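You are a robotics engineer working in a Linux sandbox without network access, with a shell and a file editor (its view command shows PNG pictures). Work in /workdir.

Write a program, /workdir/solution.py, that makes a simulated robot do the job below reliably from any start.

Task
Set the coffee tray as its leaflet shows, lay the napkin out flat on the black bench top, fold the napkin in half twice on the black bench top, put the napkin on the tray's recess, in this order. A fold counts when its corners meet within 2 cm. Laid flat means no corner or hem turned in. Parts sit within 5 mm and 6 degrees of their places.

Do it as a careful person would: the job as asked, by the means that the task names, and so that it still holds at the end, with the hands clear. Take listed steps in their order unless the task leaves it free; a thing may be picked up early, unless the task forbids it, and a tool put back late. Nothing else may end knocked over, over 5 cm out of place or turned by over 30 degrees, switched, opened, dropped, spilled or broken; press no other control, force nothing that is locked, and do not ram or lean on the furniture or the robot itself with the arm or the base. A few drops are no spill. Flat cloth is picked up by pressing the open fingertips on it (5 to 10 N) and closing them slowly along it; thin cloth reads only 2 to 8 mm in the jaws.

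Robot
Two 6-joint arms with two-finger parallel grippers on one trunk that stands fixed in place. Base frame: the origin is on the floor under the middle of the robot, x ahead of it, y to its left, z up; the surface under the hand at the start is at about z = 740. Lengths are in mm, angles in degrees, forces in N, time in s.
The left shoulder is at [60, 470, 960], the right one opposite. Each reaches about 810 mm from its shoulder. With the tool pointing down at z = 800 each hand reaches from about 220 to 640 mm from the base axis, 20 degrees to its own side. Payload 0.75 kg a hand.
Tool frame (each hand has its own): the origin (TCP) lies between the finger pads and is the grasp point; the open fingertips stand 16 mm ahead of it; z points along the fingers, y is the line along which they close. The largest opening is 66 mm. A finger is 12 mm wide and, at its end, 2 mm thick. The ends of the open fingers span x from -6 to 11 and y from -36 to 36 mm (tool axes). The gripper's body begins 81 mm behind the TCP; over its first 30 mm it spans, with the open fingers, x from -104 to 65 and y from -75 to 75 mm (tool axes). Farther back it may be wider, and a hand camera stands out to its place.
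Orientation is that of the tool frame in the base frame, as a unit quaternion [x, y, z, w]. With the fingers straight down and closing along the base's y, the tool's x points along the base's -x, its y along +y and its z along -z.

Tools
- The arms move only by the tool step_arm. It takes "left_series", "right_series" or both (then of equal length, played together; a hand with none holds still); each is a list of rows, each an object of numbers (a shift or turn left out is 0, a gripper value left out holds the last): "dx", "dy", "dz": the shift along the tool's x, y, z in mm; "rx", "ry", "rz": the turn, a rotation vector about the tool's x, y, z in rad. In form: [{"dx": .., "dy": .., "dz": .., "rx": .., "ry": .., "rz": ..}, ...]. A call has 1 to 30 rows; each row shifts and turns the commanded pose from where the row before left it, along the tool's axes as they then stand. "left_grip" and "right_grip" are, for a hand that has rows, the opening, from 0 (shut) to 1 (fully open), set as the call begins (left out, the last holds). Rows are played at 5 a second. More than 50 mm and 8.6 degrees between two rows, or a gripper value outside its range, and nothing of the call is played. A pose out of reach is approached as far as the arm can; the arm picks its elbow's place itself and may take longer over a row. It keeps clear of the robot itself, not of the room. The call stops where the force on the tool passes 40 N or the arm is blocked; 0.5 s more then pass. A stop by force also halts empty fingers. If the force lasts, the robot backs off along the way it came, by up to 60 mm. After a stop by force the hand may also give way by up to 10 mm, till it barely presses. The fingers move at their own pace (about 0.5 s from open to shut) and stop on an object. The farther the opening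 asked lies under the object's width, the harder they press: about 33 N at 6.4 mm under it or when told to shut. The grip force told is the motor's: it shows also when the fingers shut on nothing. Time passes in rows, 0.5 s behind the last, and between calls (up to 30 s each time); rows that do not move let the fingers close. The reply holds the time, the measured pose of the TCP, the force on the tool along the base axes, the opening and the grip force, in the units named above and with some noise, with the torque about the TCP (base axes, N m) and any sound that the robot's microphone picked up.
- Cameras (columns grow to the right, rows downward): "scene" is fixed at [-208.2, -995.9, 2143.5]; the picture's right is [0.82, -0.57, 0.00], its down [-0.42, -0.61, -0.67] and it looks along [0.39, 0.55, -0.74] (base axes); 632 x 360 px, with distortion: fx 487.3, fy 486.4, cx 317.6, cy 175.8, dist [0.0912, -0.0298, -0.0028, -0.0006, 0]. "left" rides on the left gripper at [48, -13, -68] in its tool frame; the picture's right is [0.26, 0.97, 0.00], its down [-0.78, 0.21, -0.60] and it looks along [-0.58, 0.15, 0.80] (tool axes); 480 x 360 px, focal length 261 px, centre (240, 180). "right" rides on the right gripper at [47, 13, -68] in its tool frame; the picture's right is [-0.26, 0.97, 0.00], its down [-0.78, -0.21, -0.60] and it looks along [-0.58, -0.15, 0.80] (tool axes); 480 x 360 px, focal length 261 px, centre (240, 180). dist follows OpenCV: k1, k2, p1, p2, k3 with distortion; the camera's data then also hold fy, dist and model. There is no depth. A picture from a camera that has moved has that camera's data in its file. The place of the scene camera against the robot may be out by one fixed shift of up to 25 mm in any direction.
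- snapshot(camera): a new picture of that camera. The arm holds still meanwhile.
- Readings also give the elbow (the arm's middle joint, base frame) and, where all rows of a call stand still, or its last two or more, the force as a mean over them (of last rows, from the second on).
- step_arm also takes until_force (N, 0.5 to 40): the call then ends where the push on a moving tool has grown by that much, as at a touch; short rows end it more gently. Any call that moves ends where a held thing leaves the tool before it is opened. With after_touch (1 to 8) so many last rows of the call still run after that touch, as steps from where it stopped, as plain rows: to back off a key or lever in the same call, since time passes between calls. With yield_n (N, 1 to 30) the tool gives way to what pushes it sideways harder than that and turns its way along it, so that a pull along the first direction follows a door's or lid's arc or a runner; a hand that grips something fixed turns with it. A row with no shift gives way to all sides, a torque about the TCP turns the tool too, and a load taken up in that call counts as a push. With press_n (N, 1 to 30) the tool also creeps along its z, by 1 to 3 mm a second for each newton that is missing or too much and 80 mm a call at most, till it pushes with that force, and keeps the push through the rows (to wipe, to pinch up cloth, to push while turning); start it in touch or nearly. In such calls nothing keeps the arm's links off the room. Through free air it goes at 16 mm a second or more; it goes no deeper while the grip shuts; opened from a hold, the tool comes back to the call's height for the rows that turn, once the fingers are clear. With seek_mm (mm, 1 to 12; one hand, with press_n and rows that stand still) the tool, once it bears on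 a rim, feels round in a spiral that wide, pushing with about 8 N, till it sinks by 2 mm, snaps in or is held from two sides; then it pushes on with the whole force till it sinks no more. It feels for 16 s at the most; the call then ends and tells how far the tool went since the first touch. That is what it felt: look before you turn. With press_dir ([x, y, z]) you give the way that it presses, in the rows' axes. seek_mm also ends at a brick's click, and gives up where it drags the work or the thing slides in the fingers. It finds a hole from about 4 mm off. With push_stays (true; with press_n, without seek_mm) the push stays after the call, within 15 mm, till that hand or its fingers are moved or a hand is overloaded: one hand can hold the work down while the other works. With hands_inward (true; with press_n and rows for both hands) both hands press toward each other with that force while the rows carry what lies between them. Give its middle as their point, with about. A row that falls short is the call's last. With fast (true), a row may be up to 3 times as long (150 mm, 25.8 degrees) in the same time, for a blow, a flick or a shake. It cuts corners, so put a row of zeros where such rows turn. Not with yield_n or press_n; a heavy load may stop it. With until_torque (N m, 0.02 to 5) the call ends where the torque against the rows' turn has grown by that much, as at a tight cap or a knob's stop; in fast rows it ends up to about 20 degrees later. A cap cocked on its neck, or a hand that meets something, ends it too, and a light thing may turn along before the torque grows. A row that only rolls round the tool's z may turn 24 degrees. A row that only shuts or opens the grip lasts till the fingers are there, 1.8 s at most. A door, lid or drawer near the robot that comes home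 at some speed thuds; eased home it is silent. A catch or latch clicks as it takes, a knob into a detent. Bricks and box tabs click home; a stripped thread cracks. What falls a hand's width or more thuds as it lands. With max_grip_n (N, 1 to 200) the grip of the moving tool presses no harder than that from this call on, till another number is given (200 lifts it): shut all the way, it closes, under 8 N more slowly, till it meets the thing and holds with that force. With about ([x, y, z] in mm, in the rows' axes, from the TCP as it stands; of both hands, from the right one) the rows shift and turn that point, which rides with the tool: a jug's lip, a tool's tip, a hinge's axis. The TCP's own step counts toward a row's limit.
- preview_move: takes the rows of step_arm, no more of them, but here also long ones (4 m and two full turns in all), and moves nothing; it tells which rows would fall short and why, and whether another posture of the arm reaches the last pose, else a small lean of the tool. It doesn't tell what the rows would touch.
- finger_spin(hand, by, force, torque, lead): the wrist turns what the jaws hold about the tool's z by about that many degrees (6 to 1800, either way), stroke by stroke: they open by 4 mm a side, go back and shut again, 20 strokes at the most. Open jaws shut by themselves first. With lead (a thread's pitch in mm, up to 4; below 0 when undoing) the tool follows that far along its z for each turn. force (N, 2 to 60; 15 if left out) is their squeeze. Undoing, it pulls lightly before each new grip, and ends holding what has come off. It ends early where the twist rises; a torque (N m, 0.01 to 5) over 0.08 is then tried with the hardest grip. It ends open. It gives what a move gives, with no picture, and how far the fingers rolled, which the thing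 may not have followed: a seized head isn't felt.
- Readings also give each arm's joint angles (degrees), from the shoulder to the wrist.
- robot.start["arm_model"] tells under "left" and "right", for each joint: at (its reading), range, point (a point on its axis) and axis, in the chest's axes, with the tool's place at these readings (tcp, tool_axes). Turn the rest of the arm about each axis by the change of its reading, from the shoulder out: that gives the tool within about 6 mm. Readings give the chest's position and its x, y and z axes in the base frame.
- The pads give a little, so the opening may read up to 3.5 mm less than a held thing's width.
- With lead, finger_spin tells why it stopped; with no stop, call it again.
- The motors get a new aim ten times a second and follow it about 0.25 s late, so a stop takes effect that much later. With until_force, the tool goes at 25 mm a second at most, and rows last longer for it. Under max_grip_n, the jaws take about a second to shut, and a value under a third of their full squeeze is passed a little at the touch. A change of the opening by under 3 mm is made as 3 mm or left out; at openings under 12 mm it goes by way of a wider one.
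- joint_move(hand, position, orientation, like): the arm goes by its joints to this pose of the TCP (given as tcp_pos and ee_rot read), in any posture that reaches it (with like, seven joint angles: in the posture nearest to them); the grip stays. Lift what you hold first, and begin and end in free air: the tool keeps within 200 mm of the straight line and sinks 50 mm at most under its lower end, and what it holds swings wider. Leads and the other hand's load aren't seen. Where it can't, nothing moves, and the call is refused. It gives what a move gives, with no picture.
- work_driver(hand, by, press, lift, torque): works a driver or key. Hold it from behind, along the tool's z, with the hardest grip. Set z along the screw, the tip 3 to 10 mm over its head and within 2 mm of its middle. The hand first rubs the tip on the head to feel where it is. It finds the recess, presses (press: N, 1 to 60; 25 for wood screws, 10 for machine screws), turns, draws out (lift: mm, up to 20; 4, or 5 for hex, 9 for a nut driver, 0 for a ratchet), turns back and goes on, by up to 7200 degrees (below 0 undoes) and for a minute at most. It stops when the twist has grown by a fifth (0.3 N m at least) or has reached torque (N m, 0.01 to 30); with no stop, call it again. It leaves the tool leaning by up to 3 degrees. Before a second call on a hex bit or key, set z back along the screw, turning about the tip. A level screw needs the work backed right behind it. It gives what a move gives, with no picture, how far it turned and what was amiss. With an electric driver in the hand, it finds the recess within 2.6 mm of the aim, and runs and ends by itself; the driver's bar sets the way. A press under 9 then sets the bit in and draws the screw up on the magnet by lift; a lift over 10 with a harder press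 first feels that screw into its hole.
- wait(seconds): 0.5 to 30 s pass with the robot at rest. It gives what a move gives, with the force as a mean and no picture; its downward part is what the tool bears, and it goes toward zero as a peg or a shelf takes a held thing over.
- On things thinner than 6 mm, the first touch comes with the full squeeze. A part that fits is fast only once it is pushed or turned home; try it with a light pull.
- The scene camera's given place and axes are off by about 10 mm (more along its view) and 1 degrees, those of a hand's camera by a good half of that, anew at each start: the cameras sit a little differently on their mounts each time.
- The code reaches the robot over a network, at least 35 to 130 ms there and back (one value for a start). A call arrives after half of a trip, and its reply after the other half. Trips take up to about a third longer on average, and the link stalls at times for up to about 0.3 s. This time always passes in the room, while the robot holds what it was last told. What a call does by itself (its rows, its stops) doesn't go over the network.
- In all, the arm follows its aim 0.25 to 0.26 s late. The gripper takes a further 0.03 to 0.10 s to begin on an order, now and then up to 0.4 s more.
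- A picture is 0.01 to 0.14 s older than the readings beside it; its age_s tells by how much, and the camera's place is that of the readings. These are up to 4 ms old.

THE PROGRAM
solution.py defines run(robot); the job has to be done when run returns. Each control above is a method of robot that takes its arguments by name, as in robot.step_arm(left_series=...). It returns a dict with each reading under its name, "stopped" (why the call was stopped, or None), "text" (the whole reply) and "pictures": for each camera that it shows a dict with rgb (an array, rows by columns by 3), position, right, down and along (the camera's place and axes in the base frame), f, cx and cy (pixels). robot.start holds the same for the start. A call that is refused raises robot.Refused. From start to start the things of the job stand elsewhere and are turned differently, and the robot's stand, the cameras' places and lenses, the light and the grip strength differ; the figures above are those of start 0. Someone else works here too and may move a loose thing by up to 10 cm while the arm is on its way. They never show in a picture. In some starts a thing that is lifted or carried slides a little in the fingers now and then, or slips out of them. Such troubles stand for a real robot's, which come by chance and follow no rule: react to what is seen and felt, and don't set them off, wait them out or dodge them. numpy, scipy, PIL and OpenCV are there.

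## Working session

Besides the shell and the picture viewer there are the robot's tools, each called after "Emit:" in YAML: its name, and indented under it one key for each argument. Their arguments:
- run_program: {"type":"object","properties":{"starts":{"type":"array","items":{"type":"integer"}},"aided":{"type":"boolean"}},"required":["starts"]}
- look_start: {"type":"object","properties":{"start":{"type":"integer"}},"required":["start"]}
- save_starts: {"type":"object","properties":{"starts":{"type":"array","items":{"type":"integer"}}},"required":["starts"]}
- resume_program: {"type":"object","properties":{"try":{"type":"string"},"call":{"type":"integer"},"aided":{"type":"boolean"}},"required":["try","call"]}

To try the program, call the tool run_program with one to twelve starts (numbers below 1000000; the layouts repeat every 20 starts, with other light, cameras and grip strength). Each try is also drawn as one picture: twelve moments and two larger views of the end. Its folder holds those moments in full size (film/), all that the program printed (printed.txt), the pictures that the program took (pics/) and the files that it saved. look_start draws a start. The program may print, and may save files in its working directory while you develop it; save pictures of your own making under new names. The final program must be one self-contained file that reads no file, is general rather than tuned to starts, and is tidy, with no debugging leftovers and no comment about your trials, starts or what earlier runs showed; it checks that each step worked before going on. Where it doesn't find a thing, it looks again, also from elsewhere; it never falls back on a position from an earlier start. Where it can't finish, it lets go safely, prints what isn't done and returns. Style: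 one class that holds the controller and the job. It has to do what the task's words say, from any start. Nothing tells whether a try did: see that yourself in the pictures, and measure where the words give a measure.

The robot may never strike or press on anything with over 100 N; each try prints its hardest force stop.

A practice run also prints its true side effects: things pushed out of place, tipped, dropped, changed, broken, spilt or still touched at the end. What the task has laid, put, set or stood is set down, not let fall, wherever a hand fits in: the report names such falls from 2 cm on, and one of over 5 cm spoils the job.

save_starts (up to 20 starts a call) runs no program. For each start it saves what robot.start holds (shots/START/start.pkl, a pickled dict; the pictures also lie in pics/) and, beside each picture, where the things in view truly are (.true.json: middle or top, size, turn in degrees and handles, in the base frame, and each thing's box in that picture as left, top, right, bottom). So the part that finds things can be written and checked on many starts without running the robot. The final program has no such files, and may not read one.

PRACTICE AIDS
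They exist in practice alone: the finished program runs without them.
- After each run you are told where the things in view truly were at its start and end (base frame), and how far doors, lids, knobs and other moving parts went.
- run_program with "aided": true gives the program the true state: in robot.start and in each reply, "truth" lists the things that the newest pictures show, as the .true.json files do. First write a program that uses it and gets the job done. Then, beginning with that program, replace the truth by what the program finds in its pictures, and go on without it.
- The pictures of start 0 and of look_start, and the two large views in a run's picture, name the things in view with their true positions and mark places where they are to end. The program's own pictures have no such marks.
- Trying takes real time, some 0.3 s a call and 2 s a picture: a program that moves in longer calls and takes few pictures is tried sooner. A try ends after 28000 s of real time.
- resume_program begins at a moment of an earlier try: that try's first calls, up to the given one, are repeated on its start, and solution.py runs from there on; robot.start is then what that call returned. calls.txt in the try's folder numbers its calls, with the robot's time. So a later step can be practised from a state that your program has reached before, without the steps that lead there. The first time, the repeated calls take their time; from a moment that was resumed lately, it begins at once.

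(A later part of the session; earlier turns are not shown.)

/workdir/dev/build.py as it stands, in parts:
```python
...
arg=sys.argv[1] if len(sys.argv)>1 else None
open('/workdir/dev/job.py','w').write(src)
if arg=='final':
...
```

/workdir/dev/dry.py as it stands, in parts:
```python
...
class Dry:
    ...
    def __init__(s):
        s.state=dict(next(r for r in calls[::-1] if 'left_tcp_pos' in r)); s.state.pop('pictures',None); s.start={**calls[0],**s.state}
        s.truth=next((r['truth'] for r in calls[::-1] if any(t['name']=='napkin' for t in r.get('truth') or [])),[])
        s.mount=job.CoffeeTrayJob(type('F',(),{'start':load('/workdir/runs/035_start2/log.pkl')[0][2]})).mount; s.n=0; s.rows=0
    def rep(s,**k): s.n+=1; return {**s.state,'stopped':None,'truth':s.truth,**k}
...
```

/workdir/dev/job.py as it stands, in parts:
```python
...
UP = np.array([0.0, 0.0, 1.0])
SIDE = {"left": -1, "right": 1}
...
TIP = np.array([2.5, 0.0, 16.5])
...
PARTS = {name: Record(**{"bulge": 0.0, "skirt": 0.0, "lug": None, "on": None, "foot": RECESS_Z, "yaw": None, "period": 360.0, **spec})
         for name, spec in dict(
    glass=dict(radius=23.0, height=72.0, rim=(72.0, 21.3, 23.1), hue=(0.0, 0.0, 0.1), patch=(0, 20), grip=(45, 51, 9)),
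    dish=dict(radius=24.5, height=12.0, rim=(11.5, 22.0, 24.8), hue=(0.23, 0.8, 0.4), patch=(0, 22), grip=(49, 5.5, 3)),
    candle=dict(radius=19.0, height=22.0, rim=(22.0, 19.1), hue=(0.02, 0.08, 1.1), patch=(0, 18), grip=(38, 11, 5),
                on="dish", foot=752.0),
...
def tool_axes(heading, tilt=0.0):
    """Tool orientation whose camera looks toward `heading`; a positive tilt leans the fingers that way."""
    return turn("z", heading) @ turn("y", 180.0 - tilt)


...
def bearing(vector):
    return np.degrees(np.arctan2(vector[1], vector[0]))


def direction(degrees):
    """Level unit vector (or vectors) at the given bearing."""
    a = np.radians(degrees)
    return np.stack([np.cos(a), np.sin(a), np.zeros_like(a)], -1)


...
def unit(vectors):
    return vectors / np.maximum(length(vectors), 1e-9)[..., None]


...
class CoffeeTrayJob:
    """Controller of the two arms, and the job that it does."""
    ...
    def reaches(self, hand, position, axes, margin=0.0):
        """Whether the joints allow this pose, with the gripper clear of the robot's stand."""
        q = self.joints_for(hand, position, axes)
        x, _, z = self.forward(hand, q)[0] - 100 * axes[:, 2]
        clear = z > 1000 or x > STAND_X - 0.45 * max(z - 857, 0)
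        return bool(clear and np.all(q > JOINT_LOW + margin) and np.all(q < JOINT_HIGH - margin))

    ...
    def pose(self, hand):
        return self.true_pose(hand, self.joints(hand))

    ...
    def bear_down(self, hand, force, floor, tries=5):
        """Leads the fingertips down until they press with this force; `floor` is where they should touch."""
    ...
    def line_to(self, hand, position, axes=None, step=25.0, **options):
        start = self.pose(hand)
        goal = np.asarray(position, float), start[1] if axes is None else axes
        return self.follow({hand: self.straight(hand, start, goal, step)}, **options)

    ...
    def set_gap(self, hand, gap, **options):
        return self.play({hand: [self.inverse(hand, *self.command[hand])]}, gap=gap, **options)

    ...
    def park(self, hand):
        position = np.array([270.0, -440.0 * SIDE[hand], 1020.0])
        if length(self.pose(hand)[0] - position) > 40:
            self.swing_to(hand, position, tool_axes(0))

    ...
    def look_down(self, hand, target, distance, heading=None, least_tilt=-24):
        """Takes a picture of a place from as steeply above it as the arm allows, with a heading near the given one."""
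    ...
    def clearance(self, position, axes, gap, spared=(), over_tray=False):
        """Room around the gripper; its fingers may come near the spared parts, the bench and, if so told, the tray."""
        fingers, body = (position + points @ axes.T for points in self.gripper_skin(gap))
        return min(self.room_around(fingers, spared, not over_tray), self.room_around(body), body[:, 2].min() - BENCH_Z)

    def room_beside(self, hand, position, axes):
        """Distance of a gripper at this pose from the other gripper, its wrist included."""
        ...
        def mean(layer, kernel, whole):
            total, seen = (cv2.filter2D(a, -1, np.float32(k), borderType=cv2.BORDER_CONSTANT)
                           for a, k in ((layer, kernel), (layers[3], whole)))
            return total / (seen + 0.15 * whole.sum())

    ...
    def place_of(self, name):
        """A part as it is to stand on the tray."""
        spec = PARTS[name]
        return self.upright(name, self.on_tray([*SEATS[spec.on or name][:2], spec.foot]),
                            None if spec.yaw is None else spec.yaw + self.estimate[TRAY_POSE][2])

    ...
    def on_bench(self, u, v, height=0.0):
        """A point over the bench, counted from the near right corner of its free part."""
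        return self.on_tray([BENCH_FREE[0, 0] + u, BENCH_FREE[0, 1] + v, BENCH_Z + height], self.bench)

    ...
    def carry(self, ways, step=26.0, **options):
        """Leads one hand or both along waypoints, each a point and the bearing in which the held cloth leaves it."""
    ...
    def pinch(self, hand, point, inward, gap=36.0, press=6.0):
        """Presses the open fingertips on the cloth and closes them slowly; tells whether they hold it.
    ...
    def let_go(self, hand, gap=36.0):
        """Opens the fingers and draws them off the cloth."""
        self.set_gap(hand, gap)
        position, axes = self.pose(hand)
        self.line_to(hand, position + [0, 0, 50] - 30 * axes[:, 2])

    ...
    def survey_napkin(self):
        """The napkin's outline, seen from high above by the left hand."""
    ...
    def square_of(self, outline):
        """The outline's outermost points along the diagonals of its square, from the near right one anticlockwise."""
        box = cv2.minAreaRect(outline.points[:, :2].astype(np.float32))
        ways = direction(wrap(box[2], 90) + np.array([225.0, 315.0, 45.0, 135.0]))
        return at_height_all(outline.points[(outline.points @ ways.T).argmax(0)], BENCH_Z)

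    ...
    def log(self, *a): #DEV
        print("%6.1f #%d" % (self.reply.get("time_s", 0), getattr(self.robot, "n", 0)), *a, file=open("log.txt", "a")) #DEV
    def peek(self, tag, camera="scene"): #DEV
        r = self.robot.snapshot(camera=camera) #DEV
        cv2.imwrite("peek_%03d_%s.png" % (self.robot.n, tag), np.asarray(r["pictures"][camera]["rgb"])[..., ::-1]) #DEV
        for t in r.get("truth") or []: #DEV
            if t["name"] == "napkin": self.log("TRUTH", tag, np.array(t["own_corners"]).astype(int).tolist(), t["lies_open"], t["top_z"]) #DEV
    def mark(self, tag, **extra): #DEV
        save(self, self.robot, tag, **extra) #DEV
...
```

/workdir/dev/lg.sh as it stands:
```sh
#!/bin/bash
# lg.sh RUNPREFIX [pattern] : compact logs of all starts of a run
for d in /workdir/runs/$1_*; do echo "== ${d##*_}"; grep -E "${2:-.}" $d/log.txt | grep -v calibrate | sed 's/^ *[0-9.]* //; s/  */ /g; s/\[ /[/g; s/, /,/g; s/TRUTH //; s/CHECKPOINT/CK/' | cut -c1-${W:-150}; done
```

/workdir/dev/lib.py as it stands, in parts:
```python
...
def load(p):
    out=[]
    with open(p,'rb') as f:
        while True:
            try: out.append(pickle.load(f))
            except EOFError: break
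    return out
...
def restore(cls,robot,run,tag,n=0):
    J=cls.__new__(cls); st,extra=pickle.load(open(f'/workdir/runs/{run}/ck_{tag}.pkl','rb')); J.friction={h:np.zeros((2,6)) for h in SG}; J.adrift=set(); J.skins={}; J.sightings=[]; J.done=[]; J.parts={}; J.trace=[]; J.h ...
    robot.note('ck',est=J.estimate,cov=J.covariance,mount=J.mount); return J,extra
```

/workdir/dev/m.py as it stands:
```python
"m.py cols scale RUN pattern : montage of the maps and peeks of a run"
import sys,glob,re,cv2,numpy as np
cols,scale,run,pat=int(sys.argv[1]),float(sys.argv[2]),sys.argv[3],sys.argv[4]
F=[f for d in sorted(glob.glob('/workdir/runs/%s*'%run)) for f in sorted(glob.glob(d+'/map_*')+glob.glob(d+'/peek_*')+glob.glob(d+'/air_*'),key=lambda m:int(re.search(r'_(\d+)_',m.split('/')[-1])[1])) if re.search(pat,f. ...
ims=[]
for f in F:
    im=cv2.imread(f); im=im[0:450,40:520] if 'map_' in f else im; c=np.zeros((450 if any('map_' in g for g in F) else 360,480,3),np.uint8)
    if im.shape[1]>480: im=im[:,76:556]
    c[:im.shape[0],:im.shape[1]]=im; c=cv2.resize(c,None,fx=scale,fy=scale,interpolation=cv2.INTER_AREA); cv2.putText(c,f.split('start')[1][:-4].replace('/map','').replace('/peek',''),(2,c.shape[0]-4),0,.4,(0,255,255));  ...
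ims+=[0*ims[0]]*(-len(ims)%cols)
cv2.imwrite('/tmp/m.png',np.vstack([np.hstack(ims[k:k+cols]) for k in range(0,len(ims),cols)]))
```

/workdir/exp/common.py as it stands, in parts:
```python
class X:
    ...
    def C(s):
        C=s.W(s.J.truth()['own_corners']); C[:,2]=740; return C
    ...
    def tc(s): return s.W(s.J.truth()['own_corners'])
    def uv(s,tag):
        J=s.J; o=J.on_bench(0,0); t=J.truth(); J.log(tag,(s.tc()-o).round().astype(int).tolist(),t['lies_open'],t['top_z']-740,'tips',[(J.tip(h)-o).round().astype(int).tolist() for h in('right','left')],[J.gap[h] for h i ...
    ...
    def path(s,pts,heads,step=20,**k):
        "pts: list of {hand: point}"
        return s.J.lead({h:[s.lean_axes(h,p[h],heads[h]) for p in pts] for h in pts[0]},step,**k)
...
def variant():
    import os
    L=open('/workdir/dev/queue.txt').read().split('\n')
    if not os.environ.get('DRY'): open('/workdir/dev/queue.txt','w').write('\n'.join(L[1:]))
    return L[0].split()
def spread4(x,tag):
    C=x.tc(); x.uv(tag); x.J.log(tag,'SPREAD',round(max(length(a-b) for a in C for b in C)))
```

Emit:
resume_program:
  try: "055_start7"
  call: 252
  aided: true

```text
start 7: the program ran to its end; ended at 514 s after 20 calls; force stops 0; side effects: none; picture: runs/059_start7/film.png
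truly, at the start (base frame, mm): small water glass middle [581.0, -346.0, 776.0], turned -99.0 degrees; brass candle dish middle [508.0, -340.0, 746.0], turned -91.0 degrees; mini pumpkin middle [552.0, -435.0, 763.0], turned -37.0 degrees; red sugar pot middle [428.0, -341.0, 759.0], turned -105.0 degrees; little cream jug middle [346.0, -338.0, 766.0], turned 2.0 degrees; little saucer middle [395.0, -426.0, 748.0], turned -90.0 degrees; green coffee cup middle [302.0, -416.0, 765.0], turned -82.0 degrees; wooden sugar lid middle [465.0, -420.0, 753.0], turned -90.0 degrees; night light candle middle [730.0, -271.0, 751.0], turned -150.0 degrees; napkin middle [502.0, 84.0, 755.0], its own corners [[531.0, 180.0, 741.0], [486.0, 103.0, 740.0], [418.0, 3.0, 741.0], [510.0, 64.0, 776.0]], 23% lying open; black bench top top [545.0, -67.0, 740.0], turned 90.0 degrees; tray's recess top [391.0, -172.0, 748.0], turned -90.0 degrees; stem tape middle [475.0, -535.0, 749.0], turned -90.0 degrees; raffia spool middle [395.0, -535.0, 754.0], turned -90.0 degrees; votive middle [555.0, -530.0, 753.0], turned -90.0 degrees; oak coffee tray middle [460.0, -172.0, 749.0], turned -90.0 degrees
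truly, at the end (base frame, mm): small water glass middle [581.0, -346.0, 776.0], turned -99.0 degrees; brass candle dish middle [508.0, -340.0, 746.0], turned -91.0 degrees; mini pumpkin middle [552.0, -435.0, 763.0], turned -37.0 degrees; red sugar pot middle [428.0, -341.0, 759.0], turned -105.0 degrees; little cream jug middle [346.0, -338.0, 766.0], turned 2.0 degrees; little saucer middle [395.0, -426.0, 748.0], turned -90.0 degrees; green coffee cup middle [302.0, -416.0, 765.0], turned -82.0 degrees; wooden sugar lid middle [465.0, -420.0, 753.0], turned -90.0 degrees; night light candle middle [730.0, -271.0, 751.0], turned -150.0 degrees; napkin middle [337.0, 59.0, 749.0], its own corners [[277.0, -17.0, 745.0], [251.0, 140.0, 741.0], [329.0, 42.0, 786.0], [265.0, -10.0, 747.0]], 29% lying open; black bench top top [545.0, -67.0, 740.0], turned 90.0 degrees; tray's recess top [391.0, -172.0, 748.0], turned -90.0 degrees; pin frog middle [315.0, -535.0, 750.0], turned -90.0 degrees; raffia spool middle [395.0, -535.0, 754.0], turned -90.0 degrees; oak coffee tray middle [460.0, -172.0, 749.0], turned -90.0 degrees; stem tape middle [475.0, -535.0, 749.0], turned -90.0 degrees
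truly, parts that move: brown box inner wall turns from 90 (shut) to 0 (open) degrees: -0 at the start, -0 to -0 on the way, -0 at the end
```

```bash
cd /workdir; for r in 056 057 058 059; do W=130 dev/lg.sh $r "VARI|tips|SPREAD|last|STOP" | sed 's/ tips.*\] \[/ [/'; done; python3 dev/m.py 4 0.6 "05[6-9]" "peek"
```

```text
== start7
#252 VARIANT ['a','22','40','90']
#264 mid [[16,50,5],[41,321,3],[9,294,4],[19,67,9]] 0.46 20.0 [35.5,5.8]
#265 hang2 [[17,50,5],[40,322,3],[-30,185,107],[32,171,71]] 0.23 210.0 [35.5,1.9]
#266 laid2 [[13,60,2],[43,332,3],[-24,236,0],[54,221,1]] 0.3 37.0 [35.5,1.7]
#271 f2 [[15,55,11],[42,332,3],[-24,235,1],[50,220,2]] 0.31 37.0 [35.5,65.8]
#271 f2 SPREAD 278
== start7
#252 VARIANT ['a','45','50','90']
#263 mid [[21,54,6],[47,314,1],[42,309,6],[14,54,8]] 0.45 22.0 [35.5,7.0]
#264 hang2 [[33,179,66],[39,181,59],[22,206,69],[26,168,64]] 0.08 211.0 [35.5,2.4]
#265 laid2 [[39,188,3],[39,228,1],[16,240,2],[31,180,1]] 0.26 35.0 [35.5,2.4]
#270 f2 [[39,188,3],[39,227,1],[16,240,2],[31,180,1]] 0.27 36.0 [35.5,66.0]
#270 f2 SPREAD 62
== start7
#252 VARIANT ['c','55','40']
#263 mid [[22,39,4],[56,332,1],[76,331,2],[9,46,3]] 0.46 19.0 [35.5,2.4]
#264 hang2 [[178,253,5],[164,373,106],[136,363,251],[161,266,30]] 0.13 303.0 [35.5,2.4]
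#265 half [[177,253,5],[106,290,17],[112,204,92],[168,264,6]] 0.23 141.0 [35.5,2.4]
#266 over [[178,254,3],[99,295,14],[190,275,21],[169,264,6]] 0.21 51.0 [35.5,2.4]
#267 down [[178,255,3],[99,295,14],[197,273,16],[169,265,6]] 0.22 45.0 [35.5,2.4]
#275 f2 [[175,255,6],[92,296,15],[184,271,22],[160,273,4]] 0.22 46.0 [35.5,66.0]
#275 f2 SPREAD 96
== start7
#252 VARIANT ['b','55','40']
#264 mid [[22,38,5],[65,332,1],[60,327,5],[11,44,6]] 0.45 29.0 [35.5,2.4]
#264 last -14
#266 down [[22,38,6],[-4,195,1],[75,97,45],[10,45,7]] 0.29 45.0 [35.5,2.4]
#267 open [[22,38,5],[-4,195,1],[74,97,46],[10,45,7]] 0.29 46.0 [35.5,40.3]
#272 f2 [[22,38,5],[-4,195,1],[74,97,46],[10,45,7]] 0.29 46.0 [35.5,66.0]
#272 f2 SPREAD 159
```

View /tmp/m.png

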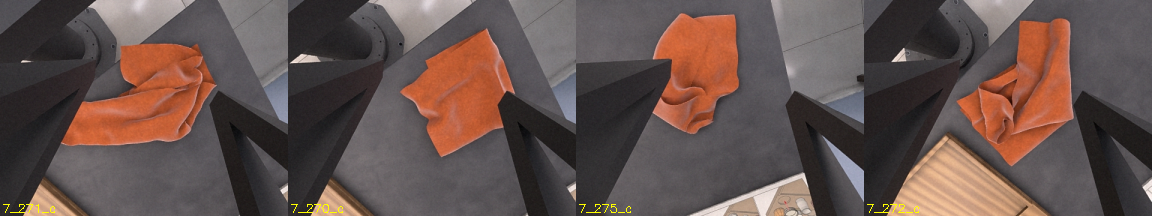

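```bash
cd /workdir; cat > exp/f2.py <<'EOF'
exec(open('/workdir/exp/common.py').read())
def run(robot):
    V=variant(); robot=Rec(robot); J,e=restore(CoffeeTrayJob,robot,'055_start7','f1',252); x=X(J,robot); J.log('VARIANT',V)
    o=J.survey_napkin(); S=J.square_of(o); a=unit(S[1]+S[2]-S[0]-S[3]); t=np.cross(UP,a); way=bearing(a); near=(S[0]+S[3])/2; d=float(V[1]); gap=float(V[2])
    m=near+d*a; J.pinch('left',m,way,gap,9); x.uv('mid')
    J.carry({'left':[(m+120*UP,way)]},rest=1); x.uv('up')
    s=J.on_bench(130,60); w=float(V[3]); t=direction(90)
    J.carry({'left':[(m+200*UP,way),(s+195*UP,w)]},rest=2); x.uv('hang2')
    J.carry({'left':[(s+80*t+125*UP,w)]},rest=0); x.uv('brush')
    J.carry({'left':[(s+240*t+15*UP,w),(s+270*t+8*UP,w)]},rest=2); x.uv('laid2'); J.let_go('left')
    J.look_down('left',x.C().mean(0)+50*a+40*t,260); J.peek('c','left'); spread4(x,'f2'); J.mark('f2')
EOF
printf 'a 45 50 0\na 36 44 0\na 62 66 0\n' > dev/queue.txt; python3 dev/build.py exp/f2.py
```

```text
(no output)
```

Emit:
resume_program:
  try: "055_start7"
  call: 252
  aided: true

```text
start 7: the program ran to its end; ended at 517 s after 20 calls; force stops 0; side effects: none; picture: runs/060_start7/film.png
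truly, at the start (base frame, mm): small water glass middle [581.0, -346.0, 776.0], turned -99.0 degrees; brass candle dish middle [508.0, -340.0, 746.0], turned -91.0 degrees; mini pumpkin middle [552.0, -435.0, 763.0], turned -37.0 degrees; red sugar pot middle [428.0, -341.0, 759.0], turned -105.0 degrees; little cream jug middle [346.0, -338.0, 766.0], turned 2.0 degrees; little saucer middle [395.0, -426.0, 748.0], turned -90.0 degrees; green coffee cup middle [302.0, -416.0, 765.0], turned -82.0 degrees; wooden sugar lid middle [465.0, -420.0, 753.0], turned -90.0 degrees; night light candle middle [730.0, -271.0, 751.0], turned -150.0 degrees; napkin middle [502.0, 84.0, 755.0], its own corners [[531.0, 180.0, 741.0], [486.0, 103.0, 740.0], [418.0, 3.0, 741.0], [510.0, 64.0, 776.0]], 23% lying open; black bench top top [545.0, -67.0, 740.0], turned 90.0 degrees; tray's recess top [391.0, -172.0, 748.0], turned -90.0 degrees; stem tape middle [475.0, -535.0, 749.0], turned -90.0 degrees; raffia spool middle [395.0, -535.0, 754.0], turned -90.0 degrees; votive middle [555.0, -530.0, 753.0], turned -90.0 degrees; oak coffee tray middle [460.0, -172.0, 749.0], turned -90.0 degrees
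truly, at the end (base frame, mm): small water glass middle [581.0, -346.0, 776.0], turned -99.0 degrees; brass candle dish middle [508.0, -340.0, 746.0], turned -91.0 degrees; mini pumpkin middle [552.0, -435.0, 763.0], turned -37.0 degrees; red sugar pot middle [428.0, -341.0, 759.0], turned -105.0 degrees; little cream jug middle [346.0, -338.0, 766.0], turned 2.0 degrees; little saucer middle [395.0, -426.0, 748.0], turned -90.0 degrees; green coffee cup middle [302.0, -416.0, 765.0], turned -82.0 degrees; wooden sugar lid middle [465.0, -420.0, 753.0], turned -90.0 degrees; night light candle middle [730.0, -271.0, 751.0], turned -150.0 degrees; napkin middle [388.0, 212.0, 744.0], its own corners [[327.0, 146.0, 750.0], [328.0, 149.0, 741.0], [300.0, 161.0, 742.0], [310.0, 144.0, 750.0]], 28% lying open; black bench top top [545.0, -67.0, 740.0], turned 90.0 degrees; tray's recess top [391.0, -172.0, 748.0], turned -90.0 degrees; pin frog middle [315.0, -535.0, 750.0], turned -90.0 degrees; raffia spool middle [395.0, -535.0, 754.0], turned -90.0 degrees; stem tape middle [475.0, -535.0, 749.0], turned -90.0 degrees; brown box inner wall middle [430.0, -632.0, 741.0], turned to -0.0 degrees (shut 90.0, open 0.0)
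truly, parts that move: brown box inner wall turns from 90 (shut) to 0 (open) degrees: -0 at the start, -0 to -0 on the way, -0 at the end
```

Emit:
resume_program:
  try: "055_start7"
  call: 252
  aided: true

```text
start 7: the program ran to its end; ended at 518 s after 21 calls; force stops 0; side effects: none; picture: runs/061_start7/film.png
truly, at the start (base frame, mm): small water glass middle [581.0, -346.0, 776.0], turned -99.0 degrees; brass candle dish middle [508.0, -340.0, 746.0], turned -91.0 degrees; mini pumpkin middle [552.0, -435.0, 763.0], turned -37.0 degrees; red sugar pot middle [428.0, -341.0, 759.0], turned -105.0 degrees; little cream jug middle [346.0, -338.0, 766.0], turned 2.0 degrees; little saucer middle [395.0, -426.0, 748.0], turned -90.0 degrees; green coffee cup middle [302.0, -416.0, 765.0], turned -82.0 degrees; wooden sugar lid middle [465.0, -420.0, 753.0], turned -90.0 degrees; night light candle middle [730.0, -271.0, 751.0], turned -150.0 degrees; napkin middle [502.0, 84.0, 755.0], its own corners [[531.0, 180.0, 741.0], [486.0, 103.0, 740.0], [418.0, 3.0, 741.0], [510.0, 64.0, 776.0]], 23% lying open; black bench top top [545.0, -67.0, 740.0], turned 90.0 degrees; tray's recess top [391.0, -172.0, 748.0], turned -90.0 degrees; stem tape middle [475.0, -535.0, 749.0], turned -90.0 degrees; raffia spool middle [395.0, -535.0, 754.0], turned -90.0 degrees; votive middle [555.0, -530.0, 753.0], turned -90.0 degrees; oak coffee tray middle [460.0, -172.0, 749.0], turned -90.0 degrees
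truly, at the end (base frame, mm): small water glass middle [581.0, -346.0, 776.0], turned -99.0 degrees; brass candle dish middle [508.0, -340.0, 746.0], turned -91.0 degrees; mini pumpkin middle [552.0, -435.0, 763.0], turned -37.0 degrees; red sugar pot middle [428.0, -341.0, 759.0], turned -105.0 degrees; little cream jug middle [346.0, -338.0, 766.0], turned 2.0 degrees; little saucer middle [395.0, -426.0, 748.0], turned -90.0 degrees; green coffee cup middle [302.0, -416.0, 765.0], turned -82.0 degrees; wooden sugar lid middle [465.0, -420.0, 753.0], turned -90.0 degrees; night light candle middle [730.0, -271.0, 751.0], turned -150.0 degrees; napkin middle [372.0, 183.0, 748.0], its own corners [[281.0, 43.0, 741.0], [425.0, 247.0, 746.0], [269.0, 217.0, 743.0], [326.0, 152.0, 741.0]], 36% lying open; black bench top top [545.0, -67.0, 740.0], turned 90.0 degrees; tray's recess top [391.0, -172.0, 748.0], turned -90.0 degrees; pin frog middle [315.0, -535.0, 750.0], turned -90.0 degrees; raffia spool middle [395.0, -535.0, 754.0], turned -90.0 degrees; stem tape middle [475.0, -535.0, 749.0], turned -90.0 degrees; brown box inner wall middle [430.0, -632.0, 741.0], turned to -0.0 degrees (shut 90.0, open 0.0)
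truly, parts that move: brown box inner wall turns from 90 (shut) to 0 (open) degrees: -0 at the start, -0 to -0 on the way, -0 at the end
```

Emit:
resume_program:
  try: "055_start7"
  call: 252
  aided: true

```text
start 7: the program ran to its end; ended at 518 s after 20 calls; force stops 0; side effects: none; picture: runs/062_start7/film.png
truly, at the start (base frame, mm): small water glass middle [581.0, -346.0, 776.0], turned -99.0 degrees; brass candle dish middle [508.0, -340.0, 746.0], turned -91.0 degrees; mini pumpkin middle [552.0, -435.0, 763.0], turned -37.0 degrees; red sugar pot middle [428.0, -341.0, 759.0], turned -105.0 degrees; little cream jug middle [346.0, -338.0, 766.0], turned 2.0 degrees; little saucer middle [395.0, -426.0, 748.0], turned -90.0 degrees; green coffee cup middle [302.0, -416.0, 765.0], turned -82.0 degrees; wooden sugar lid middle [465.0, -420.0, 753.0], turned -90.0 degrees; night light candle middle [730.0, -271.0, 751.0], turned -150.0 degrees; napkin middle [502.0, 84.0, 755.0], its own corners [[531.0, 180.0, 741.0], [486.0, 103.0, 740.0], [418.0, 3.0, 741.0], [510.0, 64.0, 776.0]], 23% lying open; black bench top top [545.0, -67.0, 740.0], turned 90.0 degrees; tray's recess top [391.0, -172.0, 748.0], turned -90.0 degrees; stem tape middle [475.0, -535.0, 749.0], turned -90.0 degrees; raffia spool middle [395.0, -535.0, 754.0], turned -90.0 degrees; votive middle [555.0, -530.0, 753.0], turned -90.0 degrees; oak coffee tray middle [460.0, -172.0, 749.0], turned -90.0 degrees
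truly, at the end (base frame, mm): small water glass middle [581.0, -346.0, 776.0], turned -99.0 degrees; brass candle dish middle [508.0, -340.0, 746.0], turned -91.0 degrees; mini pumpkin middle [552.0, -435.0, 763.0], turned -37.0 degrees; red sugar pot middle [428.0, -341.0, 759.0], turned -105.0 degrees; little cream jug middle [346.0, -338.0, 766.0], turned 2.0 degrees; little saucer middle [395.0, -426.0, 748.0], turned -90.0 degrees; green coffee cup middle [302.0, -416.0, 765.0], turned -82.0 degrees; wooden sugar lid middle [465.0, -420.0, 753.0], turned -90.0 degrees; night light candle middle [730.0, -271.0, 751.0], turned -150.0 degrees; napkin middle [378.0, 229.0, 744.0], its own corners [[322.0, 156.0, 748.0], [320.0, 162.0, 741.0], [290.0, 178.0, 743.0], [324.0, 149.0, 748.0]], 28% lying open; black bench top top [545.0, -67.0, 740.0], turned 90.0 degrees; tray's recess top [391.0, -172.0, 748.0], turned -90.0 degrees; pin frog middle [315.0, -535.0, 750.0], turned -90.0 degrees; raffia spool middle [395.0, -535.0, 754.0], turned -90.0 degrees; stem tape middle [475.0, -535.0, 749.0], turned -90.0 degrees; brown box inner wall middle [430.0, -632.0, 741.0], turned to -0.0 degrees (shut 90.0, open 0.0)
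truly, parts that move: brown box inner wall turns from 90 (shut) to 0 (open) degrees: -0 at the start, -0 to -0 on the way, -0 at the end
```

```bash
cd /workdir; for r in 060 061 062; do W=150 dev/lg.sh $r "VARI|tips|SPREAD|last|STOP" | sed 's/ tips \[\[[^]]*\],/ /'; done; python3 dev/m.py 3 0.8 "06[0-2]" "peek"
```

```text
== start7
#252 VARIANT ['a','45','50','0']
#263 mid [[23,54,6],[48,312,1],[43,307,6],[14,54,9]] 0.45 22.0 [86,178,1]] [35.5,2.4]
#264 up [[26,137,1],[34,227,1],[20,227,1],[12,141,1]] 0.2 134.0 [84,179,119]] [35.5,2.4]
#265 hang2 [[79,57,64],[82,61,59],[65,79,67],[71,36,63]] 0.08 209.0 [131,61,195]] [35.5,2.4]
#266 brush [[76,114,1],[78,130,1],[60,152,1],[65,115,1]] 0.12 137.0 [128,143,123]] [35.5,2.4]
#267 laid2 [[72,202,10],[73,204,1],[45,216,2],[55,200,10]] 0.26 27.0 [128,330,9]] [35.5,2.4]
#272 f2 [[72,201,10],[73,204,1],[45,216,2],[55,199,10]] 0.28 18.0 [63,257,169]] [35.5,65.5]
#272 f2 SPREAD 32
== start7
#252 VARIANT ['a','36','44','0']
#264 mid [[17,48,6],[48,323,3],[17,287,3],[15,64,16]] 0.44 23.0 [76,176,2]] [35.5,8.9]
#265 up [[17,48,5],[47,325,2],[7,160,34],[17,160,1]] 0.35 144.0 [76,180,119]] [35.5,2.4]
#266 hang2 [[21,36,5],[91,219,1],[68,4,121],[91,30,69]] 0.19 222.0 [131,60,197]] [35.5,2.4]
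#267 brush [[21,37,5],[140,233,21],[52,115,41],[90,109,2]] 0.25 148.0 [128,140,123]] [35.5,2.4]
#268 laid2 [[23,103,1],[171,302,1],[25,268,26],[72,210,1]] 0.32 40.0 [130,328,10]] [35.5,2.4]
#273 f2 [[26,98,1],[170,302,6],[14,272,3],[71,207,1]] 0.36 32.0 [70,269,169]] [35.5,66.0]
#273 f2 SPREAD 250
== start7
#252 VARIANT ['a','62','66','0']
#263 mid [[24,67,6],[57,304,1],[52,303,8],[17,65,8]] 0.4 33.0 [99,177,1]] [35.5,3.1]
#264 up [[40,164,1],[42,196,1],[36,204,1],[30,156,1]] 0.11 148.0 [101,177,118]] [35.5,2.6]
#265 hang2 [[86,54,69],[85,61,66],[66,69,75],[84,31,66]] 0.09 224.0 [132,62,195]] [35.5,2.6]
#266 brush [[85,128,1],[79,138,0],[61,147,5],[79,107,1]] 0.1 153.0 [128,140,124]] [35.5,2.6]
#267 laid2 [[67,211,8],[65,217,1],[35,233,3],[71,205,10]] 0.24 39.0 [129,329,9]] [35.5,2.9]
#272 f2 [[67,211,8],[65,217,1],[35,233,3],[69,204,8]] 0.28 20.0 [61,268,168]] [35.5,66.0]
#272 f2 SPREAD 45
```

View /tmp/m.png

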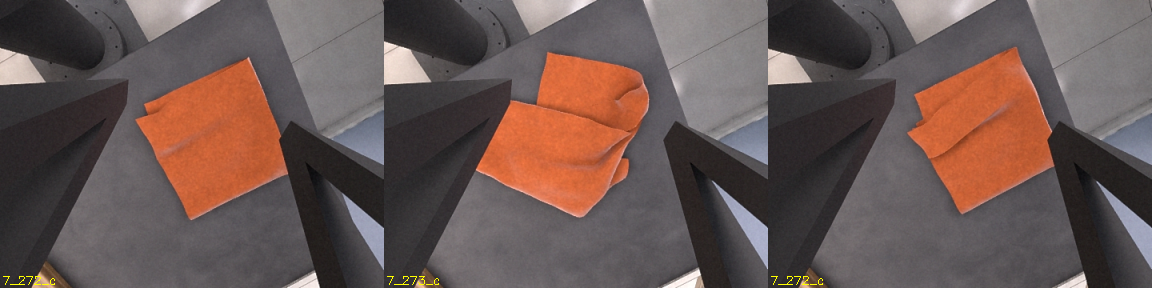

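```bash
cd /workdir; cat > exp/f3.py <<'EOF'
exec(open('/workdir/exp/common.py').read())
def run(robot):
    V=variant(); robot=Rec(robot); J,e=restore(CoffeeTrayJob,robot,'055_start7','view',233); x=X(J,robot); J.log('VARIANT',V)
    sp=250; C=x.tc(); B=C[np.argsort(C[:,2])[:2]]; B=B[np.argsort(B[:,1])]; B[:,2]=740; d=unit(B[1]-B[0]); n=np.cross(d,UP)
    at=lambda back,z:{h:[(B.mean(0)+(20+back)*n-s*sp/2*d+z*UP,bearing(n)+45*s)] for h,s in SIDE.items()}
    J.carry({h:at(30,55)[h]+at(8,25)[h]+at(3,7)[h] for h in SIDE},step=14,rest=2); x.uv('down')
    for h in SIDE: J.bear_down(h,3,744); J.set_gap(h,36)
    for h in SIDE:
        p,A=J.pose(h); J.line_to(h,p+25*UP,step=8); J.line_to(h,p+50*UP-30*A[:,2])
    J.park('right'); o=J.survey_napkin(); x.uv('f1'); J.mark('f1')
    S=J.square_of(o); a=unit(S[1]+S[2]-S[0]-S[3]); t=np.cross(UP,a); way=bearing(a); near=(S[0]+S[3])/2; d=float(V[1]); gap=float(V[2])
    m=near+d*a; J.pinch('left',m,way,gap,10); x.uv('mid')
    J.carry({'left':[(m+120*UP,way)]},rest=1); x.uv('up')
    s=J.on_bench(100,330); w=float(V[3]); t=direction(-90)
    J.carry({'left':[(m+200*UP,way),(s+200*UP,w)]},rest=2); x.uv('hang2')
    J.carry({'left':[(s+80*t+130*UP,w),(s+250*t+15*UP,w),(s+280*t+8*UP,w)]},rest=2); x.uv('laid2'); J.let_go('left')
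    J.look_down('left',x.C().mean(0)+50*a+40*t,260); J.peek('c','left'); spread4(x,'f2'); J.mark('f2')
EOF
printf 'a 22 56 0\na 30 66 -30\n' > dev/queue.txt; python3 dev/build.py exp/f3.py
```

```text
(no output)
```

Emit:
resume_program:
  try: "055_start7"
  call: 233
  aided: true

```text
start 7: the program ran to its end; ended at 508 s after 31 calls; force stops 0; side effects: none; picture: runs/063_start7/film.png
truly, at the start (base frame, mm): small water glass middle [581.0, -346.0, 776.0], turned -99.0 degrees; brass candle dish middle [508.0, -340.0, 746.0], turned -91.0 degrees; mini pumpkin middle [552.0, -435.0, 763.0], turned -37.0 degrees; red sugar pot middle [428.0, -341.0, 759.0], turned -105.0 degrees; little cream jug middle [346.0, -338.0, 766.0], turned 2.0 degrees; little saucer middle [395.0, -426.0, 748.0], turned -90.0 degrees; green coffee cup middle [302.0, -416.0, 765.0], turned -82.0 degrees; wooden sugar lid middle [465.0, -420.0, 753.0], turned -90.0 degrees; night light candle middle [730.0, -271.0, 751.0], turned -150.0 degrees; napkin middle [502.0, 84.0, 755.0], its own corners [[531.0, 180.0, 741.0], [486.0, 103.0, 740.0], [418.0, 3.0, 741.0], [510.0, 64.0, 776.0]], 23% lying open; black bench top top [545.0, -67.0, 740.0], turned 90.0 degrees; tray's recess top [391.0, -172.0, 748.0], turned -90.0 degrees; stem tape middle [475.0, -535.0, 749.0], turned -90.0 degrees; raffia spool middle [395.0, -535.0, 754.0], turned -90.0 degrees; votive middle [555.0, -530.0, 753.0], turned -90.0 degrees; oak coffee tray middle [460.0, -172.0, 749.0], turned -90.0 degrees
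truly, at the end (base frame, mm): small water glass middle [581.0, -346.0, 776.0], turned -99.0 degrees; brass candle dish middle [508.0, -340.0, 746.0], turned -91.0 degrees; mini pumpkin middle [552.0, -435.0, 763.0], turned -37.0 degrees; red sugar pot middle [428.0, -341.0, 759.0], turned -105.0 degrees; little cream jug middle [346.0, -338.0, 766.0], turned 2.0 degrees; little saucer middle [395.0, -426.0, 748.0], turned -90.0 degrees; green coffee cup middle [302.0, -416.0, 765.0], turned -82.0 degrees; wooden sugar lid middle [465.0, -420.0, 753.0], turned -90.0 degrees; night light candle middle [730.0, -271.0, 751.0], turned -150.0 degrees; napkin middle [385.0, 57.0, 748.0], its own corners [[321.0, 125.0, 741.0], [310.0, 123.0, 745.0], [302.0, 96.0, 746.0], [341.0, 104.0, 741.0]], 24% lying open; tray's recess top [391.0, -172.0, 748.0], turned -90.0 degrees; pin frog middle [315.0, -535.0, 750.0], turned -90.0 degrees; raffia spool middle [395.0, -535.0, 754.0], turned -90.0 degrees; oak coffee tray middle [460.0, -172.0, 749.0], turned -90.0 degrees; stem tape middle [475.0, -535.0, 749.0], turned -90.0 degrees; brown box inner wall middle [430.0, -632.0, 741.0], turned to -0.0 degrees (shut 90.0, open 0.0)
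truly, parts that move: brown box inner wall turns from 90 (shut) to 0 (open) degrees: -0 at the start, -0 to -0 on the way, -0 at the end
```

Emit:
resume_program:
  try: "055_start7"
  call: 233
  aided: true

```text
start 7: the program ran to its end; ended at 508 s after 33 calls; force stops 0; side effects: none; picture: runs/064_start7/film.png
truly, at the start (base frame, mm): small water glass middle [581.0, -346.0, 776.0], turned -99.0 degrees; brass candle dish middle [508.0, -340.0, 746.0], turned -91.0 degrees; mini pumpkin middle [552.0, -435.0, 763.0], turned -37.0 degrees; red sugar pot middle [428.0, -341.0, 759.0], turned -105.0 degrees; little cream jug middle [346.0, -338.0, 766.0], turned 2.0 degrees; little saucer middle [395.0, -426.0, 748.0], turned -90.0 degrees; green coffee cup middle [302.0, -416.0, 765.0], turned -82.0 degrees; wooden sugar lid middle [465.0, -420.0, 753.0], turned -90.0 degrees; night light candle middle [730.0, -271.0, 751.0], turned -150.0 degrees; napkin middle [502.0, 84.0, 755.0], its own corners [[531.0, 180.0, 741.0], [486.0, 103.0, 740.0], [418.0, 3.0, 741.0], [510.0, 64.0, 776.0]], 23% lying open; black bench top top [545.0, -67.0, 740.0], turned 90.0 degrees; tray's recess top [391.0, -172.0, 748.0], turned -90.0 degrees; stem tape middle [475.0, -535.0, 749.0], turned -90.0 degrees; raffia spool middle [395.0, -535.0, 754.0], turned -90.0 degrees; votive middle [555.0, -530.0, 753.0], turned -90.0 degrees; oak coffee tray middle [460.0, -172.0, 749.0], turned -90.0 degrees
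truly, at the end (base frame, mm): small water glass middle [581.0, -346.0, 776.0], turned -99.0 degrees; brass candle dish middle [508.0, -340.0, 746.0], turned -91.0 degrees; mini pumpkin middle [552.0, -435.0, 763.0], turned -37.0 degrees; red sugar pot middle [428.0, -341.0, 759.0], turned -105.0 degrees; little cream jug middle [346.0, -338.0, 766.0], turned 2.0 degrees; little saucer middle [395.0, -426.0, 748.0], turned -90.0 degrees; green coffee cup middle [302.0, -416.0, 765.0], turned -82.0 degrees; wooden sugar lid middle [465.0, -420.0, 753.0], turned -90.0 degrees; night light candle middle [730.0, -271.0, 751.0], turned -150.0 degrees; napkin middle [391.0, 46.0, 751.0], its own corners [[352.0, 131.0, 741.0], [359.0, 134.0, 745.0], [341.0, 115.0, 746.0], [356.0, 58.0, 741.0]], 22% lying open; black bench top top [545.0, -67.0, 740.0], turned 90.0 degrees; tray's recess top [391.0, -172.0, 748.0], turned -90.0 degrees; pin frog middle [315.0, -535.0, 750.0], turned -90.0 degrees; raffia spool middle [395.0, -535.0, 754.0], turned -90.0 degrees; oak coffee tray middle [460.0, -172.0, 749.0], turned -90.0 degrees; stem tape middle [475.0, -535.0, 749.0], turned -90.0 degrees
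truly, parts that move: brown box inner wall turns from 90 (shut) to 0 (open) degrees: -0 at the start, -0 to -0 on the way, -0 at the end; brown box right front ear turns from 90 (shut) to 0 (open) degrees: -0 at the start, -0 to -0 on the way, -0 at the end; brown box front wall turns from 90 (shut) to 0 (open) degrees: -0 at the start, -0 to -0 on the way, -0 at the end
```

```bash
cd /workdir; for r in 063 064; do W=150 dev/lg.sh $r "VARI|tips|SPREAD|last|STOP" | sed 's/ tips \[\[[^]]*\],/ /'; done; python3 dev/m.py 4 0.7 "06[3-4]" "peek|survey"
```

```text
== start7
#233 VARIANT ['a','22','56','0']
#234 down [[19,42,4],[51,333,2],[49,314,14],[23,50,26]] 0.46 29.0 [72,303,10]] [1.7,1.9]
#249 f1 [[19,42,6],[51,333,2],[50,322,7],[18,39,10]] 0.46 24.0 [-10,25,268]] [35.5,65.8]
#256 mid [[8,74,5],[33,311,3],[30,293,7],[6,87,4]] 0.41 26.0 [60,185,1]] [35.5,2.6]
#257 up [[13,158,1],[16,215,1],[17,201,12],[17,178,16]] 0.18 141.0 [59,187,117]] [35.5,2.4]
#258 hang2 [[59,320,71],[63,324,67],[58,325,93],[69,311,88]] 0.1 223.0 [98,331,198]] [35.5,2.4]
#259 laid2 [[66,180,1],[55,177,5],[49,149,7],[86,159,1]] 0.23 33.0 [103,53,9]] [35.5,2.4]
#264 f2 [[66,180,1],[55,178,5],[47,151,6],[86,159,1]] 0.24 30.0 [65,148,167]] [35.5,66.0]
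#264 f2 SPREAD 40
== start7
#233 VARIANT ['a','30','66','-30']
#234 down [[19,42,4],[51,333,2],[49,314,14],[23,50,26]] 0.46 29.0 [71,303,10]] [1.7,1.9]
#249 f1 [[20,43,6],[51,332,2],[50,321,7],[19,37,7]] 0.46 24.0 [-11,25,266]] [35.5,65.8]
#258 mid [[12,64,6],[35,307,2],[23,287,5],[11,70,10]] 0.42 29.0 [67,180,1]] [35.5,8.4]
#259 up [[15,165,1],[28,221,1],[22,203,14],[32,161,5]] 0.18 139.0 [67,184,117]] [35.5,2.4]
#260 hang2 [[69,353,68],[80,356,66],[66,361,95],[80,320,75]] 0.1 221.0 [100,330,198]] [35.5,2.4]
#261 laid2 [[96,182,2],[103,185,6],[86,163,9],[101,113,1]] 0.2 37.0 [105,53,11]] [35.5,2.4]
#266 f2 [[97,186,1],[104,189,5],[86,170,6],[101,113,1]] 0.22 32.0 [92,152,163]] [35.5,66.0]
#266 f2 SPREAD 76
```

View /tmp/m.png

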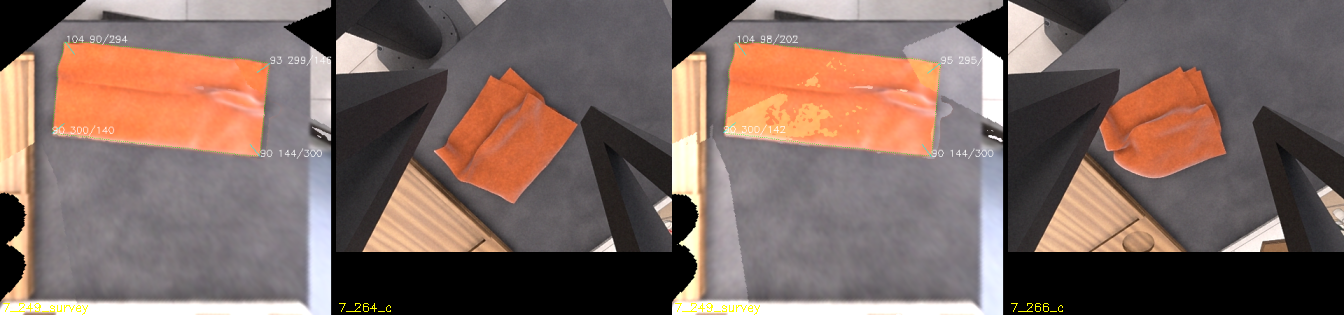

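```bash
cd /workdir
cat > dev/pair.py <<'EOF'
import sys; sys.path.insert(0,'/workdir/dev')
from job import *; from lib import load
J=CoffeeTrayJob(type('F',(),{'start':load('/workdir/runs/035_start2/log.pkl')[0][2]})); J.log=print
def put(h,tip,A): J.reading[h]=(tip-A@TIP,A); J.gap[h]=2
for ty in(-172,-72,28):
    J.estimate[34:37]=460,ty,0; J.bench=J.estimate[34:37].copy(); J.done=list(PARTS); J.parts={n:J.place_of(n) for n in PARTS}
    r,l=J.on_bench(45,55),J.on_bench(145,55); out=[]
    for hr in(45,57,69,81):
      for tr in range(10,52,8):
        A=tool_axes(hr,tr)
        if not J.reaches('right',r-A@TIP,A,3) or J.clearance(r-A@TIP,A,40)<5: continue
        put('right',r,A)
        for hl in(-45,-57,-69,-81,-93):
          for tl in range(10,52,8):
            B=tool_axes(hl,tl)
            if J.reaches('left',l-B@TIP,B,3) and J.clearance(l-B@TIP,B,40)>5:
                d=J.room_beside('left',l-B@TIP,B)
                if d>15: out.append((round(0.5*abs(hr-45)+0.5*abs(hl+45)+tr+tl),hr,tr,hl,tl,round(d)))
    print(ty,sorted(out)[:12])
EOF
python3 dev/build.py; python3 dev/pair.py
```

```text
Traceback (most recent call last):
  File "/workdir/dev/pair.py", line 6, in <module>
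    J.estimate[34:37]=460,ty,0; J.bench=J.estimate[34:37].copy(); J.done=list(PARTS); J.parts={n:J.place_of(n) for n in PARTS}
                                ^^^^^^^
AttributeError: property 'bench' of 'CoffeeTrayJob' object has no setter
```

```bash
cd /workdir; grep -n -A4 "def bench" src/*.py; sed -i 's/J.bench=J.estimate\[34:37\].copy(); //' dev/pair.py; python3 dev/pair.py
```

```text
src/30_tray.py:13:    def bench(self):
src/30_tray.py-14-        """The tray's pose when first seen, which is the bench's frame."""
src/30_tray.py-15-        return self.sightings[0].tray if self.sightings else self.estimate[TRAY_POSE]
src/30_tray.py-16-
src/30_tray.py-17-    @staticmethod
-172 [(74, 57, 26, -93, 18, 17), (82, 57, 26, -93, 26, 19), (84, 45, 26, -93, 34, 21), (86, 45, 26, -81, 42, 15), (88, 69, 10, -93, 42, 16), (88, 69, 18, -93, 34, 17), (88, 69, 26, -93, 26, 18), (90, 57, 18, -93, 42, 17), (90, 57, 26, -93, 34, 22), (90, 69, 26, -81, 34, 16), (92, 45, 26, -93, 42, 20), (92, 57, 26, -81, 42, 17)]
-72 [(74, 57, 26, -93, 18, 17), (80, 69, 34, -93, 10, 17), (82, 57, 26, -93, 26, 19), (82, 69, 34, -81, 18, 18), (84, 45, 26, -93, 34, 21), (86, 45, 26, -81, 42, 15), (88, 69, 10, -93, 42, 16), (88, 69, 18, -93, 34, 17), (88, 69, 26, -93, 26, 18), (88, 69, 34, -93, 18, 19), (88, 81, 34, -81, 18, 15), (90, 57, 18, -93, 42, 17)]
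28 []
```

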